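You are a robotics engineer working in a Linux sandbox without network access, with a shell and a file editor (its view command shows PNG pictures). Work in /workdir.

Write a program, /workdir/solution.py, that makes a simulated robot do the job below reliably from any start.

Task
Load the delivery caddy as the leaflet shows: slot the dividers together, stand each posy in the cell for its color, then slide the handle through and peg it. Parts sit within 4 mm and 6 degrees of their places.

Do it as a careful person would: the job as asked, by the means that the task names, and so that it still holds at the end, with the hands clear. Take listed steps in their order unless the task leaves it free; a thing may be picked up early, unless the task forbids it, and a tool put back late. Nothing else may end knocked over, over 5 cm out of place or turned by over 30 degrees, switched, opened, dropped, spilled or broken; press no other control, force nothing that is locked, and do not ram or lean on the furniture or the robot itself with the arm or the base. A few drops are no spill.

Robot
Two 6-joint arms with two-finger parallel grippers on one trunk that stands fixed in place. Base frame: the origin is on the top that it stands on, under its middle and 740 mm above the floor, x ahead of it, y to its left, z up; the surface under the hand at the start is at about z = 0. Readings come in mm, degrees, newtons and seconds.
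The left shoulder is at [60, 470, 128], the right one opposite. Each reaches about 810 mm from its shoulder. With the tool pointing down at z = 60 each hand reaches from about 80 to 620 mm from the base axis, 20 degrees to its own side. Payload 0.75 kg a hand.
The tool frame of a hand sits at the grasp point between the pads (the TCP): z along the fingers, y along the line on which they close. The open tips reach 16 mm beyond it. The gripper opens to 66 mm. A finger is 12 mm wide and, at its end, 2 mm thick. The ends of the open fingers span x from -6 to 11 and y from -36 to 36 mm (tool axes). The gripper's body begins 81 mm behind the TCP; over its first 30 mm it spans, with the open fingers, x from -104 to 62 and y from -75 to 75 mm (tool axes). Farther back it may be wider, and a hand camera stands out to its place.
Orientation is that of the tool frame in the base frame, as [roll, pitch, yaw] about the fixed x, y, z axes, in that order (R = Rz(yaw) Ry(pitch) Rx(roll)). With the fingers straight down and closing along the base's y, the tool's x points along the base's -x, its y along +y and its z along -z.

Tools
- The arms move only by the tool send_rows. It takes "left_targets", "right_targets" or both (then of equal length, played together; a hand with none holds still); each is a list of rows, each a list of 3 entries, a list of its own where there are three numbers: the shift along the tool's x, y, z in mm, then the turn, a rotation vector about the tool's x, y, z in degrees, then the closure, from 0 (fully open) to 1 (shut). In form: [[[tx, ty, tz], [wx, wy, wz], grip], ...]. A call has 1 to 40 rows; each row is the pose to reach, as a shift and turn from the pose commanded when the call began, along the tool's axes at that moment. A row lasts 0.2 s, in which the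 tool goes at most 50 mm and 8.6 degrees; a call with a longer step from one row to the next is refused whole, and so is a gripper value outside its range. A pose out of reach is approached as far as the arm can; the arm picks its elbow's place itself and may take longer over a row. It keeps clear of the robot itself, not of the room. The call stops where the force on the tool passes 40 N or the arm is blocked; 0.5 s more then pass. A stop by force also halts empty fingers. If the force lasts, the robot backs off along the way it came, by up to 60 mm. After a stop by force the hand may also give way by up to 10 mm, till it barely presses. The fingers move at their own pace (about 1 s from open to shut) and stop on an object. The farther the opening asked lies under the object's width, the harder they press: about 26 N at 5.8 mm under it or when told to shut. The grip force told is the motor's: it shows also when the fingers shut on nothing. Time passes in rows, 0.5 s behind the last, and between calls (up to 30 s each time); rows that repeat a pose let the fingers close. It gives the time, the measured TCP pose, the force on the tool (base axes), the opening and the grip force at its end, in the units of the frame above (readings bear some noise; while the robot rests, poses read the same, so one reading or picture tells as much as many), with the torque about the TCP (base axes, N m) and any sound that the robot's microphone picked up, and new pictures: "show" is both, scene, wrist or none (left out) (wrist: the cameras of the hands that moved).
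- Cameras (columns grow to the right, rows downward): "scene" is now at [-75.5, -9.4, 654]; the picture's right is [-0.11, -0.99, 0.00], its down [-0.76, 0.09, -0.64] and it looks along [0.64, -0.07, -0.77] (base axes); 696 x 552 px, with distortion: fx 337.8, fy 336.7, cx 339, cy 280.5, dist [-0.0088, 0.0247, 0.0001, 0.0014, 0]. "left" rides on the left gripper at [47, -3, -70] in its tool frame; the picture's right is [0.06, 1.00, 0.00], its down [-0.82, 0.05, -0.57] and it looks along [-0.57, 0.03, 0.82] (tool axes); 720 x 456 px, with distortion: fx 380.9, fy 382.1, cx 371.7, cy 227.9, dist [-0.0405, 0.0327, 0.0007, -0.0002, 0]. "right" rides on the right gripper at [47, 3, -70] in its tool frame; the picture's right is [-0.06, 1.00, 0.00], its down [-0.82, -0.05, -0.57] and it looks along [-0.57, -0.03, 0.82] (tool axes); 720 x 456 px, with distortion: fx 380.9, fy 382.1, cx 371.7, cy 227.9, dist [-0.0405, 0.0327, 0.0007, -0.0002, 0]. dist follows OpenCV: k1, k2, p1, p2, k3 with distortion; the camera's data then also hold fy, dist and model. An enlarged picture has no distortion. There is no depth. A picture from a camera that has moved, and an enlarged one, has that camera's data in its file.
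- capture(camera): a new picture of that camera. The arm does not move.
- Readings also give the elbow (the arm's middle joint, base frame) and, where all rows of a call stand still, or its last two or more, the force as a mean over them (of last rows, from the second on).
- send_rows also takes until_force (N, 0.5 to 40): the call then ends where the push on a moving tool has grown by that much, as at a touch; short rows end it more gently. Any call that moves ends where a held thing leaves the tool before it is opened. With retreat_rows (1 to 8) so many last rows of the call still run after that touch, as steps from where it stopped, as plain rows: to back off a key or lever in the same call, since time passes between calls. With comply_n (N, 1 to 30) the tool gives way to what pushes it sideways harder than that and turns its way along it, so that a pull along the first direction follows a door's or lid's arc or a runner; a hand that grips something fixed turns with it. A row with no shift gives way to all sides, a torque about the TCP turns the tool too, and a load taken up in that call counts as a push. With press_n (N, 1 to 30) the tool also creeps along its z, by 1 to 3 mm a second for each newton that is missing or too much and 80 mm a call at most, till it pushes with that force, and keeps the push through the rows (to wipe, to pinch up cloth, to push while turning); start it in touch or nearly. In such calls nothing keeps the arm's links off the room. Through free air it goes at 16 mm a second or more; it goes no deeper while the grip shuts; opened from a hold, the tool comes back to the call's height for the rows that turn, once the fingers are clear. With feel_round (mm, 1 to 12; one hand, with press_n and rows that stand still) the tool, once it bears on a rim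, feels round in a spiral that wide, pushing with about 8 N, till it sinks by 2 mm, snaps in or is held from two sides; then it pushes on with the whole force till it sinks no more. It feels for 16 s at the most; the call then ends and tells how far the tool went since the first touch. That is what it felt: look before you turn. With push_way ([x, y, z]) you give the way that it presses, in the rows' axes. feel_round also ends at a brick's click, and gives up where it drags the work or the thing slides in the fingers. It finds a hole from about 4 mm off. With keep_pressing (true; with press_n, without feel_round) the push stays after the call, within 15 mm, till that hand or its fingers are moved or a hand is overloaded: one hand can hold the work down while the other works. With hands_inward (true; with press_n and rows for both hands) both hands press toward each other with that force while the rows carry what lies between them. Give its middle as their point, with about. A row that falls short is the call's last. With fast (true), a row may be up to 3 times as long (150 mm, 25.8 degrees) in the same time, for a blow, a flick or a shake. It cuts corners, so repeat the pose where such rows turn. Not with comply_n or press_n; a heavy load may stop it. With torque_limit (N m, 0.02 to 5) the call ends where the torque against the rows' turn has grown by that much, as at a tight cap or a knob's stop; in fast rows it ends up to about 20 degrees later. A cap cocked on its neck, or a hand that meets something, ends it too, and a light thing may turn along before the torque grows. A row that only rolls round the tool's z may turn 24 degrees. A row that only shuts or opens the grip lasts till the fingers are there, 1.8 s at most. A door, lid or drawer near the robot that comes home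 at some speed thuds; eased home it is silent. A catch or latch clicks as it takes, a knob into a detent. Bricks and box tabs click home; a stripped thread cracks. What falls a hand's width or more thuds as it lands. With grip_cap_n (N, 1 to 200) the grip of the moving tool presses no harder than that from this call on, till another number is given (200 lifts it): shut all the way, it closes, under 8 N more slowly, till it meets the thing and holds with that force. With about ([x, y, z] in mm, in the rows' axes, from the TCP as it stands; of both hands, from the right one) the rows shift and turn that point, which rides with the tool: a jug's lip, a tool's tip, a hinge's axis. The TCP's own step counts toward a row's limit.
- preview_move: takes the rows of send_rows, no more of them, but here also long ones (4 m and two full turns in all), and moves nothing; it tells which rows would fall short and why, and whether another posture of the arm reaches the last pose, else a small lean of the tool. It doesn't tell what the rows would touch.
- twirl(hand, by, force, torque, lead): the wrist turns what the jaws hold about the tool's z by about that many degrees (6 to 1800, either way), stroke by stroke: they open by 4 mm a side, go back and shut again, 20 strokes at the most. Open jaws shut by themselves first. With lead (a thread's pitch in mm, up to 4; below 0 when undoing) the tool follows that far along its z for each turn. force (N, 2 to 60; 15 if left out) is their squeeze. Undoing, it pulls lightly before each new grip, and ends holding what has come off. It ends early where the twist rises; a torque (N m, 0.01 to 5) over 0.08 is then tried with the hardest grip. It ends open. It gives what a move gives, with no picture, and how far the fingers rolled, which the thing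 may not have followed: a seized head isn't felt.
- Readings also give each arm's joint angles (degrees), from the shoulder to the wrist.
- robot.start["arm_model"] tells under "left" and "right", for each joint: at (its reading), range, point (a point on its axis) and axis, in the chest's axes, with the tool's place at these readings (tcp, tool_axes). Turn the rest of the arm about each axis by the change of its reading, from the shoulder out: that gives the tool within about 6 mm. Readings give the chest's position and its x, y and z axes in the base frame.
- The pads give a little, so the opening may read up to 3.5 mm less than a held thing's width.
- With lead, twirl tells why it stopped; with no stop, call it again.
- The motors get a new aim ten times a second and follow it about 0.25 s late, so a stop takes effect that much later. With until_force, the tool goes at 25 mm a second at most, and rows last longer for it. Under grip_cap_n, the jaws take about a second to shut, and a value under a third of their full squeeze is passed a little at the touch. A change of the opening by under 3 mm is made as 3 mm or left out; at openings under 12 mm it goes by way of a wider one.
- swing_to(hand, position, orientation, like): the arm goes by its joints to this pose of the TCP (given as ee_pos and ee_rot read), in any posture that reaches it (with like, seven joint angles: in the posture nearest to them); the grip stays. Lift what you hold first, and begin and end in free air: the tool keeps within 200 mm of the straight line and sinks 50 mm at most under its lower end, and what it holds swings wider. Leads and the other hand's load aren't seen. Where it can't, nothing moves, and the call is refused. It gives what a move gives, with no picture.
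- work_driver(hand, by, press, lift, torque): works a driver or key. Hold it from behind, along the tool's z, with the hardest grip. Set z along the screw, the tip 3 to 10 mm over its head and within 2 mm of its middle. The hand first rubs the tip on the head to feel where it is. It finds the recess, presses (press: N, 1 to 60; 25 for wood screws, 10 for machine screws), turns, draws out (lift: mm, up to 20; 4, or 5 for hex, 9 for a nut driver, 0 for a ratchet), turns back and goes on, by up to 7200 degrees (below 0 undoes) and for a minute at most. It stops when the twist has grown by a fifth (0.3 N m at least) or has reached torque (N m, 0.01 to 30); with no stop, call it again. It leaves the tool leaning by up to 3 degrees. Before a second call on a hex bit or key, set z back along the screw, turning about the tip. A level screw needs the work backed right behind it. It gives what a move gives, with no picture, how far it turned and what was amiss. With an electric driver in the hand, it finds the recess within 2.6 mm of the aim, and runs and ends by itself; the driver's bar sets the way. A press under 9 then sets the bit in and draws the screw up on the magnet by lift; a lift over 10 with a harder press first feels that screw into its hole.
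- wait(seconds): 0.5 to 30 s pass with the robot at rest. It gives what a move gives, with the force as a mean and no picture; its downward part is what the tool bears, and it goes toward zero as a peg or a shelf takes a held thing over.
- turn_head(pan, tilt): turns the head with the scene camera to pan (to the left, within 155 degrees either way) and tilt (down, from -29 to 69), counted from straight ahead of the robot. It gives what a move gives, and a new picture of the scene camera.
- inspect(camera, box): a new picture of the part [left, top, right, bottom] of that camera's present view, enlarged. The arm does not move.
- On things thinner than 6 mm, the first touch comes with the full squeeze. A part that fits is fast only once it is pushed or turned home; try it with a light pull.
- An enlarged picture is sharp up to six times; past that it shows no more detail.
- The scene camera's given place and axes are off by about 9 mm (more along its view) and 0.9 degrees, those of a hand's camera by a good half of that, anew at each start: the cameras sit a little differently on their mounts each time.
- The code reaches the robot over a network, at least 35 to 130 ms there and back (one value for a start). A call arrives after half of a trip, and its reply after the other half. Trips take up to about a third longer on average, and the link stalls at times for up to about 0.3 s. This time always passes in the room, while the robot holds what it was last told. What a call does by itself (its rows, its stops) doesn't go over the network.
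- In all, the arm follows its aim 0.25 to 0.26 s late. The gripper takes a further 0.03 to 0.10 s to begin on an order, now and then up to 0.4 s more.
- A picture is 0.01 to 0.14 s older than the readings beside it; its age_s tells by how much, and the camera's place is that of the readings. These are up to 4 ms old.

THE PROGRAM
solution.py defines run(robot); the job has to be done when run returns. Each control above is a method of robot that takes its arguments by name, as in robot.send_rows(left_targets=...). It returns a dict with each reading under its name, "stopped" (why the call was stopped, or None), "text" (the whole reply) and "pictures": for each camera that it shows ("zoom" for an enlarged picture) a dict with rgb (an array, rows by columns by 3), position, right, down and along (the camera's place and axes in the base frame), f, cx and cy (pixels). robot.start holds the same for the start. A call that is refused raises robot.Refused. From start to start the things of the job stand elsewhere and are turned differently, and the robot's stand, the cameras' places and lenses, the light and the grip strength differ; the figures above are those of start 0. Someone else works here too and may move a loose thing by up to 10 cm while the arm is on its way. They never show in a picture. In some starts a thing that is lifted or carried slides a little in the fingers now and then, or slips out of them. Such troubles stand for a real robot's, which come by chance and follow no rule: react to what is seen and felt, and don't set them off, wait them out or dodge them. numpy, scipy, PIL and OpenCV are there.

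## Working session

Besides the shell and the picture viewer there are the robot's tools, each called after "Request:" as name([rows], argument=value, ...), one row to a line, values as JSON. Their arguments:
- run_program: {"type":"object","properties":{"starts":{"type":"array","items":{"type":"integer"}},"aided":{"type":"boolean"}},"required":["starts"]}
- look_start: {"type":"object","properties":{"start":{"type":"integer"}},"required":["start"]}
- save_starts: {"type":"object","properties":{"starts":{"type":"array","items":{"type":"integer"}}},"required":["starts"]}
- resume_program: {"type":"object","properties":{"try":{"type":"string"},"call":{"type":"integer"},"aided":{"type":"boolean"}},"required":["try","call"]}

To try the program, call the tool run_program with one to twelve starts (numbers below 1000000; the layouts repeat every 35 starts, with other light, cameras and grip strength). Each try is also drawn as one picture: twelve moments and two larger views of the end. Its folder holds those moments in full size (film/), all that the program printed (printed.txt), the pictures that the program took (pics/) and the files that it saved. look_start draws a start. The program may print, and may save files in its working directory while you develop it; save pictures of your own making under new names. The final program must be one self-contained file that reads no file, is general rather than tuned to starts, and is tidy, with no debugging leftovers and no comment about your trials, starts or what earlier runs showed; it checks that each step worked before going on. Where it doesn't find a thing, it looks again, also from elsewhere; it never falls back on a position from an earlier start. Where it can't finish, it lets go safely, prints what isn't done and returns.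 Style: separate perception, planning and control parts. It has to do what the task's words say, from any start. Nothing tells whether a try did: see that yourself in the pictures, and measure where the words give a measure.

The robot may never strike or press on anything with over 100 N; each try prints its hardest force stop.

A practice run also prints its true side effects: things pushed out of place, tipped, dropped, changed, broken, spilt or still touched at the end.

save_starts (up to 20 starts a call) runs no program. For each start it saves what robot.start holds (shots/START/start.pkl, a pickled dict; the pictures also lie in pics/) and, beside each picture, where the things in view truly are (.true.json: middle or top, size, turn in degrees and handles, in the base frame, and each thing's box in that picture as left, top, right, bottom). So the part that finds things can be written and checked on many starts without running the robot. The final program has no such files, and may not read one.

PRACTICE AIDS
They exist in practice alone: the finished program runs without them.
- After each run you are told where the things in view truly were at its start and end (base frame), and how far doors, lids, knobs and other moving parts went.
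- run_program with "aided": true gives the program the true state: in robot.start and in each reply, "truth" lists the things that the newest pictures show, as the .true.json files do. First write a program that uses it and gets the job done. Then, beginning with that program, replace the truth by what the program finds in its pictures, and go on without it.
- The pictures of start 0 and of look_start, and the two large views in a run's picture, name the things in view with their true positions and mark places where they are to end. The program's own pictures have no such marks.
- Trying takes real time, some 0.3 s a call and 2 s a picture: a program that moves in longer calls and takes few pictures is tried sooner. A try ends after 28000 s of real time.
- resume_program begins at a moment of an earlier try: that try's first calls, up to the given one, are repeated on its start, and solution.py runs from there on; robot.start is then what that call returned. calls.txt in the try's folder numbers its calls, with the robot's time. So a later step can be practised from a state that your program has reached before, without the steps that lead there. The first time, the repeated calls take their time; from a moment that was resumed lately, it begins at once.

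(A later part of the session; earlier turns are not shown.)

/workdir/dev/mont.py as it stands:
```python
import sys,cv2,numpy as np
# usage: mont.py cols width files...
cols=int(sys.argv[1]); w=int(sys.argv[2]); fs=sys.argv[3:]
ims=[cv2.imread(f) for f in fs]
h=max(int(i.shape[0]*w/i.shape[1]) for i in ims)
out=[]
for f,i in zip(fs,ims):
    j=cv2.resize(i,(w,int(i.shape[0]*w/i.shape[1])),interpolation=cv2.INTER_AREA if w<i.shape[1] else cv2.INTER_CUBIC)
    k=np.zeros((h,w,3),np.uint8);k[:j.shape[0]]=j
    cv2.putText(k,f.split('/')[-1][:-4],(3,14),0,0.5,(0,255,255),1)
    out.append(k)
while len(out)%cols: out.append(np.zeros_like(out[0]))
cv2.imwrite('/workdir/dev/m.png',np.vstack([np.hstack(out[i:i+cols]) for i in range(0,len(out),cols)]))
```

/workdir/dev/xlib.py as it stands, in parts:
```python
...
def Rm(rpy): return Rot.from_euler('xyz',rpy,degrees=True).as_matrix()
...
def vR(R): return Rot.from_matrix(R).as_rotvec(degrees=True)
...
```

Request:
run_program(starts=[0], aided=true)

```text
start 0: the program ran to its end; ended at 94 s after 98 calls; force stops 0; side effects: none; picture: runs/004_start0/film.png
truly, at the start (base frame, mm): delivery caddy middle [317.0, 45.0, 87.0], turned -90.0 degrees; long divider middle [400.0, 331.0, 28.0], turned 0.0 degrees; short divider middle [325.0, 295.0, 28.0], turned 0.0 degrees; short divider middle [475.0, 295.0, 28.0], turned 0.0 degrees; short divider middle [400.0, 259.0, 28.0], turned 0.0 degrees; table posy middle [411.0, -278.0, 62.0], turned -80.0 degrees; table posy middle [241.0, -205.0, 62.0], turned 4.0 degrees; table posy middle [553.0, -358.0, 62.0], turned -85.0 degrees; table posy middle [103.0, -316.0, 62.0], turned -115.0 degrees; table posy middle [132.0, -151.0, 62.0], turned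 69.0 degrees; table posy middle [310.0, -325.0, 62.0], turned 14.0 degrees; table posy middle [358.0, -179.0, 62.0], turned -118.0 degrees; table posy middle [223.0, -335.0, 62.0], turned -60.0 degrees; handle bar middle [200.0, 26.0, 9.0], turned -88.0 degrees; handle peg middle [263.0, 382.0, 8.0], turned 175.0 degrees; handle peg middle [457.0, 159.0, 8.0], turned 30.0 degrees
truly, at the end (base frame, mm): delivery caddy middle [317.0, 45.0, 87.0], turned -90.0 degrees; long divider middle [400.0, 331.0, 28.0], turned 0.0 degrees; short divider middle [325.0, 295.0, 28.0], turned 0.0 degrees; short divider middle [475.0, 295.0, 28.0], turned 0.0 degrees; short divider middle [400.0, 259.0, 28.0], turned 0.0 degrees; table posy middle [411.0, -278.0, 62.0], turned -80.0 degrees; table posy middle [241.0, -205.0, 62.0], turned 4.0 degrees; table posy middle [553.0, -358.0, 62.0], turned -85.0 degrees; table posy middle [103.0, -316.0, 62.0], turned -115.0 degrees; table posy middle [132.0, -151.0, 62.0], turned 69.0 degrees; table posy middle [310.0, -325.0, 62.0], turned 14.0 degrees; table posy middle [358.0, -179.0, 62.0], turned -118.0 degrees; table posy middle [223.0, -335.0, 62.0], turned -60.0 degrees; handle bar middle [200.0, 26.0, 9.0], turned -88.0 degrees; handle peg middle [263.0, 382.0, 8.0], turned 175.0 degrees; handle peg middle [457.0, 159.0, 8.0], turned 30.0 degrees
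 3.8, -3.4] M [-0.1, -0.1, -0.03] o 66.0 0.1 
2 1 65.6 [300.5, 102.0, 263.1] [-179.9, -0.1, -179.9] F [-1.6, 3.6, -3.0] M [-0.14, -0.06, -0.02] o 66.0 0.0 
2 1 66.3 [299.9, 101.4, 265.3] [-179.8, 0.0, -179.9] F [-2.0, 4.4, -3.7] M [-0.13, -0.08, -0.01] o 66.0 0.0 
2 1 67.1 [299.7, 101.5, 266.2] [-179.7, 0.0, -179.9] F [-3.1, 3.4, -4.8] M [-0.14, -0.08, -0.03] o 66.0 0.0 
2 1 67.9 [299.6, 101.3, 267.2] [-179.7, 0.1, -179.9] F [-3.2, 4.1, -4.2] M [-0.12, -0.01, -0.01] o 66.0 0.1 
2 1 68.7 [299.8, 101.7, 268.5] [-179.7, 0.1, -179.9] F [-3.2, 4.7, -3.3] M [-0.1, -0.06, -0.03] o 66.0 0.1 
2 -1 69.5 [299.8, 101.7, 268.6] [-179.6, 0.1, -179.9] F [-3.0, 5.3, -3.3] M [-0.13, -0.06, -0.01] o 66.0 0.0 
2 -1 70.3 [299.8, 101.6, 268.7] [-179.6, 0.1, -179.9] F [1.0, 0.4, 1.0] M [0.07, 0.05, -0.01] o 66.0 0.0 
2 -1 71.1 [300.0, 101.2, 268.6] [-179.5, 0.2, -179.9] F [2.6, -2.5, 3.2] M [0.08, 0.11, 0.03] o 66.0 0.0 
2 -1 71.9 [299.9, 100.9, 266.6] [-179.6, 0.1, -179.9] F [2.0, -2.8, 3.5] M [0.12, 0.09, 0.0] o 66.0 0.1 
2 -1 72.7 [299.8, 100.8, 265.3] [-179.7, 0.1, -179.9] F [1.3, -2.7, 2.5] M [0.09, 0.07, -0.01] o 66.0 0.1 
2 -1 73.5 [300.0, 100.6, 263.5] [-179.7, 0.0, -179.9] F [2.7, -3.2, 3.2] M [0.11, 0.08, 0.02] o 66.0 0.0 
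 78.5 [253.4, -20.8, 295.3] [178.2, 1.1, -180.0] F [-2.2, -4.0, -5.8] M [1.93, -0.82, 0.02] o 66.0 0.0 
 79.3 [253.7, -20.1, 296.1] [177.9, 1.3, -180.0] F [-0.7, -1.9, -4.8] M [1.86, -0.77, 0.02] o 66.0 0.0 
 80.2 [254.2, -19.5, 293.9] [178.1, 1.2, -179.9] F [-0.6, -2.0, -3.5] M [1.79, -0.75, 0.03] o 66.0 0.1 
 81.5 [312.2, -22.6, 253.4] [-177.2, 8.5, -179.8] F [1.4, 1.7, 1.3] M [-0.08, 0.13, -0.02] o 66.0 0.0 
 82.5 [312.9, -19.7, 255.8] [-177.5, 8.4, 179.9] F [-1.2, -5.1, -2.0] M [0.09, -0.05, -0.02] o 66.0 0.1 
 83.4 [311.1, -17.8, 258.3] [-177.8, 7.7, -175.1] F [-0.4, -0.9, 0.9] M [0.04, -0.05, -0.03] o 66.0 0.1 
 84.3 [310.9, -17.6, 257.9] [-177.7, 7.4, -173.1] F [-1.5, -1.3, -0.2] M [0.02, -0.05, -0.05] o 66.0 0.0 
 85.2 [310.8, -17.5, 257.2] [-177.7, 7.3, -173.3] F [-0.1, 0.4, 1.3] M [-0.08, 0.0, -0.01] o 66.0 0.0 
 86.0 [310.3, -17.3, 256.7] [-178.2, 7.2, -176.9] F [-0.1, -0.7, -0.1] M [0.04, -0.07, -0.01] o 66.0 0.0 
 87.5 [257.9, 43.4, 228.6] [-179.2, 19.8, -180.0] F [-0.4, -2.9, 0.1] M [-0.05, 0.04, -0.01] o 66.0 0.1 
 89.6 [237.1, -31.6, 239.2] [-179.5, 24.3, -135.0] F [2.8, 7.5, 2.3] M [-0.13, 0.01, -0.04] o 66.0 0.0 
 91.3 [279.6, 7.6, 285.3] [176.7, 11.2, -161.1] F [-2.8, -5.8, -4.3] M [0.12, -0.06, 0.0] o 66.0 0.1 
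60.09930753707886
```

```bash
cd /workdir; ls runs/; d=$(ls -d runs/* | tail -1); ls $d $d/pics | tr '\n' ' '; cut -c1-130 $d/printed.txt
```

```text
003_start0
004_start0
runs/004_start0: calls.txt film film.png log.pkl pics printed.txt solution.py  runs/004_start0/pics: 000_left.json 000_left.png 000_right.json 000_right.png 000_scene.json 000_scene.png 003_scene.json 003_scene.png 004_zoom.json 004_zoom.png 006_left.json 006_left.png 008_left.json 008_left.png 011_left.json 011_left.png 013_left.json 013_left.png 015_left.json 015_left.png 017_left.json 017_left.png 020_left.json 020_left.png 022_left.json 022_left.png 025_left.json 025_left.png 027_left.json 027_left.png 030_left.json 030_left.png 032_left.json 032_left.png 034_zoom.json 034_zoom.png 037_zoom.json 037_zoom.png 039_zoom.json 039_zoom.png 087_right.json 087_right.png 089_right.json 089_right.png 091_right.json 091_right.png 094_right.json 094_right.png 096_right.json 096_right.png 098_right.json 098_right.png 100_right.json 100_right.png 102_right.json 102_right.png 104_right.json 104_right.png 107_right.json 107_right.png 109_right.json 109_right.png 111_right.json 111_right.png /workdir/runs/004_start0 True
 6.8 [254.4, 45.9, 296.8] [179.2, -0.2, -180.0] F [-2.7, 7.7, -3.8] M [-0.08, -0.03, -0.03] o 66.0 0.1 
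 7.8 [283.8, 44.5, 297.5] [-180.0, 0.4, 180.0] F [-1.8, 2.3, -1.0] M [-0.23, -0.14, -0.01] o 66.0 0.0 
 8.9 [314.8, 49.1, 280.9] [179.8, 0.3, -180.0] F [-1.7, 0.2, 0.3] M [0.12, 0.06, -0.01] o 66.0 0.0 
 10.4 [320.0, 100.9, 244.8] [178.7, 8.7, 179.7] F [2.8, -6.2, 3.3] M [0.1, 0.09, 0.02] o 66.0 0.0 
 11.8 [303.2, 12.0, 251.3] [-179.2, 2.6, 180.0] F [-2.0, 4.4, -1.3] M [-0.09, -0.12, 0.02] o 66.0 0.1 
 13.9 [317.2, 98.3, 267.9] [179.7, -1.0, 135.4] F [4.7, -6.8, 3.4] M [-0.09, -0.11, 0.01] o 66.0 0.0 
 16.1 [315.2, 53.9, 293.7] [179.4, 1.4, 90.0] F [-2.5, 2.7, -1.1] M [-0.18, -0.1, 0.0] o 66.0 0.1 
 18.0 [314.8, 50.7, 288.4] [179.9, 1.1, 133.3] F [0.1, 1.2, -0.2] M [0.07, 0.09, -0.02] o 66.0 0.0 
 22.5 [317.2, 70.5, 265.6] [179.2, 1.6, -90.5] F [4.7, -10.0, 4.6] M [0.15, 0.05, 0.02] o 66.0 0.1 
 25.8 [258.2, 44.7, 231.7] [179.9, 20.0, -179.0] F [2.5, -7.7, 3.3] M [0.09, 0.13, 0.05] o 66.0 0.1 
 27.8 [236.6, 125.3, 252.8] [179.9, 26.1, 134.6] F [1.5, -5.4, 2.3] M [0.15, 0.05, 0.06] o 66.0 0.1 
 30.0 [307.4, 55.6, 304.5] [-178.5, 1.9, 176.3] F [-2.6, 3.5, -0.7] M [-0.09, -0.05, -0.03] o 66.0 0.1 
 31.8 [224.7, 148.7, 292.2] [179.1, -0.4, -179.7] F [2.2, -5.4, 3.1] M [0.14, 0.03, -0.01] o 66.0 0.1 
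[62.9, 2.4, 0.0, 74.8, -0.1, 103.8, 63.2]
 35.1 [217.4, 150.0, 298.3] [-179.8, -0.5, 90.4] F [0.2, 1.0, -3.7] M [-0.11, -0.08, 0.0] o 66.0 0.1 
[63.8, 1.5, 0.0, 74.7, -0.1, 104.4, -25.8]
 38.5 [219.9, 150.2, 301.0] [179.5, 0.0, -0.2] F [0.2, -1.6, -1.4] M [0.05, 0.0, 0.02] o 66.0 0.0 
[63.3, 1.1, 0.0, 74.6, 0.2, 103.9, -116.9]
 44.9 [297.3, 101.1, 266.2] [-179.2, 0.3, 179.8] F [-3.8, 5.3, -3.4] M [-0.09, -0.04, -0.03] o 66.0 0.0 
0 1 45.7 [298.3, 100.7, 265.6] [-179.4, 0.2, 179.9] F [-3.8, 5.1, -4.8] M [-0.11, -0.02, -0.03] o 66.0 0.0 
0 1 46.5 [299.3, 101.3, 265.7] [-179.4, 0.2, 180.0] F [-2.9, 3.9, -3.2] M [-0.12, -0.07, 0.02] o 66.0 0.0 
0 1 47.3 [300.6, 102.2, 265.6] [-179.4, 0.2, -179.9] F [-2.8, 4.1, -2.3] M [-0.03, 0.02, 0.02] o 66.0 0.1 
0 1 48.1 [301.1, 101.8, 265.7] [-179.4, 0.2, -179.9] F [-4.0, 5.7, -5.0] M [-0.14, -0.07, 0.04] o 66.0 0.0 
0 1 48.8 [302.6, 102.0, 265.8] [-179.4, 0.2, -179.9] F [-4.2, 6.4, -4.4] M [-0.13, -0.07, 0.01] o 66.0 0.1 
0 1 49.8 [303.1, 101.5, 266.1] [-179.3, 0.2, -179.9] F [-3.5, 4.3, -3.5] M [-0.1, -0.05, 0.0] o 66.0 0.1 
0 -1 50.6 [303.9, 101.9, 266.3] [-179.3, 0.3, -179.9] F [-4.0, 6.3, -4.1] M [-0.14, -0.07, -0.01] o 66.0 0.1 
0 -1 51.4 [303.9, 101.8, 266.4] [-179.3, 0.3, -179.9] F [0.9, -1.0, 1.0] M [-0.03, -0.01, -0.01] o 66.0 0.0 
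0 -1 52.2 [303.7, 101.7, 266.2] [-179.4, 0.2, -179.8] F [0.3, -0.4, 1.4] M [-0.03, 0.01, 0.0] o 66.0 0.0 
0 -1 52.9 [302.7, 101.2, 265.8] [-179.4, 0.2, -179.8] F [2.9, -2.4, 1.4] M [0.03, 0.1, -0.03] o 66.0 0.0 
0 -1 53.7 [301.7, 101.0, 264.9] [-179.6, 0.1, -179.9] F [1.7, -3.4, 3.1] M [0.11, 0.1, -0.02] o 66.0 0.0 
0 -1 54.5 [301.3, 101.3, 263.4] [-179.8, 0.0, -179.9] F [2.4, -3.4, 2.6] M [0.11, 0.1, -0.02] o 66.0 0.0 
1 1 55.3 [300.9, 101.5, 261.8] [-179.9, -0.1, -179.9] F [2.7, -3.4, 3.2] M [0.11, 0.09, -0.01] o 66.0 0.0 
1 1 56.1 [300.7, 101.9, 259.4] [179.8, -0.3, -179.9] F [3.9, -5.4, 4.3] M [0.13, 0.07, -0.02] o 66.0 0.1 
1 1 56.9 [300.6, 101.9, 259.0] [179.8, -0.3, -179.9] F [4.1, -5.0, 3.9] M [0.14, 0.11, -0.01] o 66.0 0.1 
1 1 57.6 [300.6, 102.4, 257.2] [179.6, -0.4, -179.9] F [4.0, -6.0, 3.2] M [0.12, 0.11, 0.01] o 66.0 0.0 
1 1 58.4 [300.3, 102.8, 255.4] [179.4, -0.5, -179.9] F [3.8, -5.7, 3.0] M [0.1, 0.08, 0.05] o 66.0 0.1 
1 1 59.2 [300.6, 103.1, 255.2] [179.4, -0.6, -179.9] F [3.1, -5.4, 2.5] M [0.11, 0.07, 0.02] o 66.0 0.1 
1 -1 60.0 [300.6, 103.3, 255.3] [179.4, -0.5, -179.9] F [2.4, -3.2, 0.8] M [0.03, 0.05, 0.0] o 66.0 0.0 
1 -1 60.8 [300.6, 103.3, 255.4] [179.4, -0.5, -179.9] F [0.2, -1.2, -1.2] M [-0.03, -0.02, 0.02] o 66.0 0.1 
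1 -1 61.5 [300.6, 103.0, 256.0] [179.5, -0.5, -179.9] F [-1.0, 2.6, -2.8] M [-0.08, -0.02, 0.01] o 66.0 0.0 
1 -1 62.3 [300.7, 102.6, 257.3] [179.7, -0.3, -179.8] F [-1.8, 2.9, -3.6] M [-0.12, -0.08, -0.02] o 66.0 0.1 
1 -1 63.1 [300.5, 102.4, 257.8] [179.7, -0.3, -179.9] F [-1.6, 3.6, -3.1] M [-0.13, -0.02, -0.04] o 66.0 0.0 
1 -1 64.0 [300.8, 101.7, 261.2] [-179.9, -0.1, -179.9] F [-1.8, 3.5, -3.6] M [-0.14, -0.12, -0.06] o 66.0 0.0 
2 1 64.8 [300.7, 102.0, 262.8] [-179.9, -0.1, -179.9] F [-3.5, 3.8, -3.4] M [-0.1, -0.1, -0.03] o 66.0 0.1 
2 1 65.6 [300.5, 102.0, 263.1] [-179.9, -0.1, -179.9] F [-1.6, 3.6, -3.0] M [-0.14, -0.06, -0.02] o 66.0 0.0 
2 1 66.3 [299.9, 101.4, 265.3] [-179.8, 0.0, -179.9] F [-2.0, 4.4, -3.7] M [-0.13, -0.08, -0.01] o 66.0 0.0 
2 1 67.1 [299.7, 101.5, 266.2] [-179.7, 0.0, -179.9] F [-3.1, 3.4, -4.8] M [-0.14, -0.08, -0.03] o 66.0 0.0 
2 1 67.9 [299.6, 101.3, 267.2] [-179.7, 0.1, -179.9] F [-3.2, 4.1, -4.2] M [-0.12, -0.01, -0.01] o 66.0 0.1 
2 1 68.7 [299.8, 101.7, 268.5] [-179.7, 0.1, -179.9] F [-3.2, 4.7, -3.3] M [-0.1, -0.06, -0.03] o 66.0 0.1 
2 -1 69.5 [299.8, 101.7, 268.6] [-179.6, 0.1, -179.9] F [-3.0, 5.3, -3.3] M [-0.13, -0.06, -0.01] o 66.0 0.0 
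2 -1 70.3 [299.8, 101.6, 268.7] [-179.6, 0.1, -179.9] F [1.0, 0.4, 1.0] M [0.07, 0.05, -0.01] o 66.0 0.0 
2 -1 71.1 [300.0, 101.2, 268.6] [-179.5, 0.2, -179.9] F [2.6, -2.5, 3.2] M [0.08, 0.11, 0.03] o 66.0 0.0 
2 -1 71.9 [299.9, 100.9, 266.6] [-179.6, 0.1, -179.9] F [2.0, -2.8, 3.5] M [0.12, 0.09, 0.0] o 66.0 0.1 
2 -1 72.7 [299.8, 100.8, 265.3] [-179.7, 0.1, -179.9] F [1.3, -2.7, 2.5] M [0.09, 0.07, -0.01] o 66.0 0.1 
2 -1 73.5 [300.0, 100.6, 263.5] [-179.7, 0.0, -179.9] F [2.7, -3.2, 3.2] M [0.11, 0.08, 0.02] o 66.0 0.0 
 78.5 [253.4, -20.8, 295.3] [178.2, 1.1, -180.0] F [-2.2, -4.0, -5.8] M [1.93, -0.82, 0.02] o 66.0 0.0 
 79.3 [253.7, -20.1, 296.1] [177.9, 1.3, -180.0] F [-0.7, -1.9, -4.8] M [1.86, -0.77, 0.02] o 66.0 0.0 
 80.2 [254.2, -19.5, 293.9] [178.1, 1.2, -179.9] F [-0.6, -2.0, -3.5] M [1.79, -0.75, 0.03] o 66.0 0.1 
 81.5 [312.2, -22.6, 253.4] [-177.2, 8.5, -179.8] F [1.4, 1.7, 1.3] M [-0.08, 0.13, -0.02] o 66.0 0.0 
 82.5 [312.9, -19.7, 255.8] [-177.5, 8.4, 179.9] F [-1.2, -5.1, -2.0] M [0.09, -0.05, -0.02] o 66.0 0.1 
 83.4 [311.1, -17.8, 258.3] [-177.8, 7.7, -175.1] F [-0.4, -0.9, 0.9] M [0.04, -0.05, -0.03] o 66.0 0.1 
 84.3 [310.9, -17.6, 257.9] [-177.7, 7.4, -173.1] F [-1.5, -1.3, -0.2] M [0.02, -0.05, -0.05] o 66.0 0.0 
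 85.2 [310.8, -17.5, 257.2] [-177.7, 7.3, -173.3] F [-0.1, 0.4, 1.3] M [-0.08, 0.0, -0.01] o 66.0 0.0 
 86.0 [310.3, -17.3, 256.7] [-178.2, 7.2, -176.9] F [-0.1, -0.7, -0.1] M [0.04, -0.07, -0.01] o 66.0 0.0 
 87.5 [257.9, 43.4, 228.6] [-179.2, 19.8, -180.0] F [-0.4, -2.9, 0.1] M [-0.05, 0.04, -0.01] o 66.0 0.1 
 89.6 [237.1, -31.6, 239.2] [-179.5, 24.3, -135.0] F [2.8, 7.5, 2.3] M [-0.13, 0.01, -0.04] o 66.0 0.0 
 91.3 [279.6, 7.6, 285.3] [176.7, 11.2, -161.1] F [-2.8, -5.8, -4.3] M [0.12, -0.06, 0.0] o 66.0 0.1 
60.09930753707886
```

```bash
cd /workdir; python3 -c "
import pickle
L=pickle.load(open('runs/004_start0/log.pkl','rb'))
print(L[7][1]['text']); print(L[7][1].keys())
import collections
seen=set()
for t,r in L:
    for l in r['text'].split('\n'):
        k=l.split(':')[0]
        if k not in L[0][1] and l[:40] not in seen: seen.add(l[:40]); print('>>',l)
"; head -20 runs/004_start0/calls.txt | tr '\n' ';'; python3 dev/mont.py 3 640 runs/004_start0/pics/0{34,37,39}_zoom.png runs/004_start0/pics/0{06,20,27}_left.png
```

```text
time_s: 7.8
left_ee_pos: [283.8, 44.5, 297.5]
left_ee_rot: [-180.0, 0.4, 180.0]
left_wrist_force: [-1.8, 2.3, -1.0]
left_moment: [-0.23, -0.14, -0.01]
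left_opening: 66.0
left_grasp_force: 0.0
left_joint angles: [62.4, 39.9, 0.0, 13.9, -0.4, 126.1, 62.1]
left_elbow: [170.1, 259.1, 320.0]
left hand out of reach, approached as far as the arm can: row 2 (row 2: joint 5 at its end (1 is at the shoulder); short by 32.0 mm and 0.0 degrees)
right_ee_pos: [202.4, -469.7, 298.0]
right_ee_rot: [179.8, -0.6, -179.9]
right_wrist_force: [2.8, 0.0, 3.0]
right_moment: [0.04, -0.09, -0.02]
right_opening: 66.0
right_grasp_force: 0.0
right_joint angles: [-0.2, -38.2, 0.0, 109.3, 0.2, 109.6, -0.2]
right_elbow: [-79.1, -470.1, 401.1]
left joints allow a turn about the tool's z of: [230.0, -110.0]
chest position: [-0.1, 0.1, 128.1]
chest axes: [[1.0, 0.0, 0.0], [0.0, 1.0, 0.0], [0.0, 0.0, 1.0]]
head pan, tilt: [-6.4, 50.2]
dict_keys(['stopped', 'text', 'time_s', 'left_ee_pos', 'left_ee_rot', 'left_wrist_force', 'left_moment', 'left_opening', 'left_grasp_force', 'left_joint angles', 'left_elbow', 'left hand out of reach, approached as far as the arm can', 'right_ee_pos', 'right_ee_rot', 'right_wrist_force', 'right_moment', 'right_opening', 'right_grasp_force', 'right_joint angles', 'right_elbow', "left joints allow a turn about the tool's z of", 'chest position', 'chest axes', 'head pan, tilt', 'truth', 'pictures'])
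>> taken
>> 3.74 times; it has an f, cx and cy of its own
>> left joints allow a turn about the tool's z of: [240.0, -110.0]
>> left hand out of reach, approached as far as the arm can: row 2 (row 2: joint 5 at its end (1 is at the shoulder); short by 32.0 mm and 0.0 degrees)
>> 2.33 times; it has an f, cx and cy of its own
>> right hand out of reach, approached as far as the arm can: row 12 (row 12: joint 5 at its end (1 is at the shoulder); short by 37.0 mm and 0.0 degrees)
>> right joints allow a turn about the tool's z of: [100.0, -240.0]
1 1.9 s swing_to;2 3.6 s swing_to;3 3.7 s capture;4 3.8 s inspect;5 6.8 s send_rows;6 6.9 s capture;7 7.8 s send_rows;8 7.9 s capture;9 8.9 s send_rows;10 9.0 s capture;11 10.4 s send_rows;12 10.5 s capture;13 11.8 s send_rows;14 11.9 s capture;15 13.9 s send_rows;16 14.0 s capture;17 16.1 s send_rows;18 16.2 s capture;19 18.0 s send_rows;20 18.1 s capture;
```

View /workdir/dev/m.png

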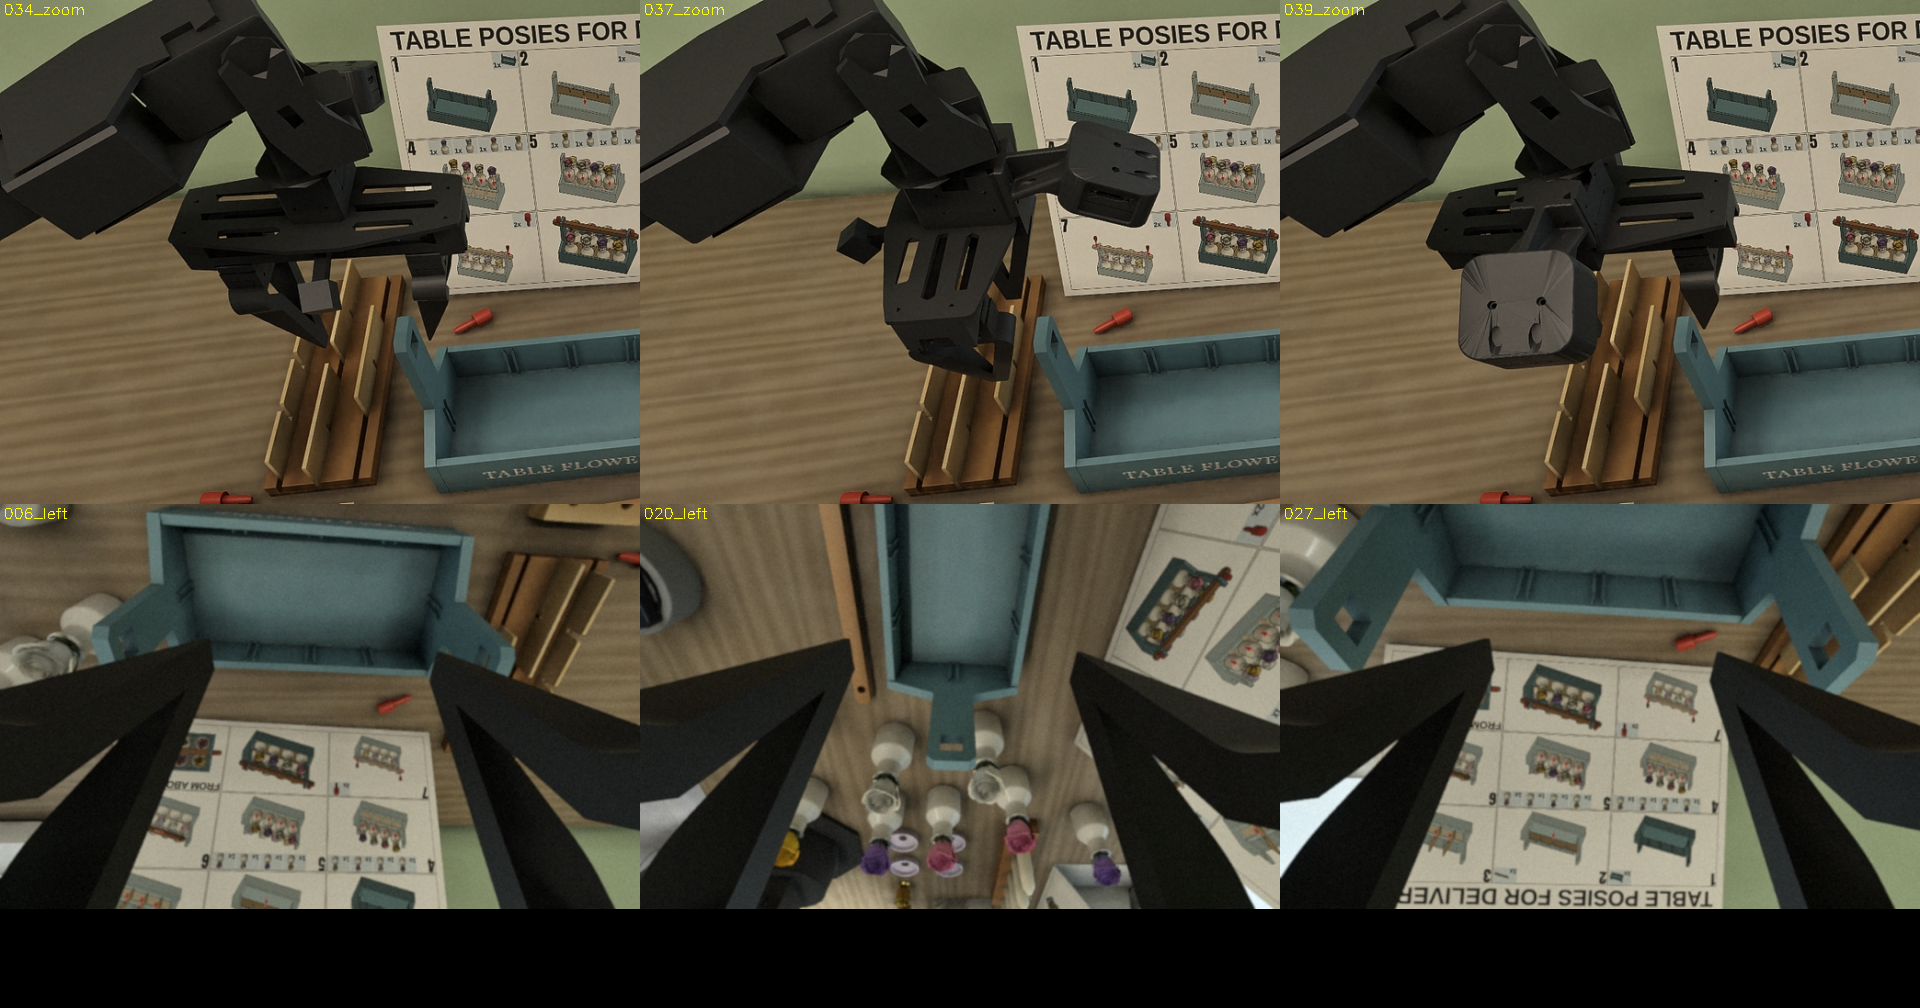

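```bash
cd /workdir; cat > dev/kin.py <<'E'
import numpy as np
from xlib import *
UP,FORE,HAND=305.94,300.0,199.74
def Rz(a): c,s=np.cos(a),np.sin(a); return np.array([[c,-s,0],[s,c,0],[0,0,1]])
def Ry(a): c,s=np.cos(a),np.sin(a); return np.array([[c,0,s],[0,1,0],[-s,0,c]])
def fk(h,q,full=False):
    sg=1 if h=='left' else -1
    q=np.radians(q); S=np.array([60,470*sg,128.])
    R1=Rz(-sg*q[0]); R2=R1@Ry(q[1]); E=S+R2[:,2]*UP
    R3=R2@Ry(q[2]); W=E+R3[:,2]*FORE
    R4=R3@Rz(-sg*q[3]); R5=R4@Ry(q[4]); R6=R5@Rz(-sg*q[5]); P=W+R6[:,2]*HAND
    if full: return P,R6,[S,S,E,W,W,W],[-sg*R1[:,2],R1[:,1],R1[:,1],-sg*R3[:,2],R4[:,1],-sg*R5[:,2]]
    return P,R6
def q6(r,h): return np.delete(np.array(r[h+'_joint angles']),2)
if __name__=='__main__':
    L=pickle.load(open('../runs/004_start0/log.pkl','rb'))
    for h in ['left','right']:
        E=[]
        for t,r in L:
            P,R=fk(h,q6(r,h)); E.append(np.r_[P-r[h+'_ee_pos'],vR(R@Rm(r[h+'_ee_rot']).T)])
        print(np.mean(E,0).round(2),np.abs(E).max(0).round(2))
E
cd dev; python3 kin.py; cd ..; python3 -c "
import cv2
i=cv2.imread('runs/003_start0/pics/014_zoom.png'); cv2.imwrite('dev/m.png',cv2.resize(cv2.convertScaleAbs(i,alpha=1.7),None,fx=2,fy=2,interpolation=cv2.INTER_CUBIC))"; cat runs/003_start0/pics/014_zoom.json
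```

```text
[-3.423e+01  3.147e+01  7.900e+00 -0.000e+00  5.000e-02 -2.000e-02] [50.64 55.15 45.18  0.13  0.2   0.14]
[-4.180e+01 -9.730e+00 -1.334e+01  1.000e-02  4.000e-02  6.000e-02] [50.71 55.58 49.27  0.09  0.11  0.17]
{"position": [-75.5, -9.5, 654.0], "right": [-0.1108, -0.9938, 0.0], "down": [-0.7635, 0.0852, -0.6401], "along": [0.6362, -0.071, -0.7683], "f": 1303.6, "cx": 557.2, "cy": 131.0, "age_s": 0.032}
```

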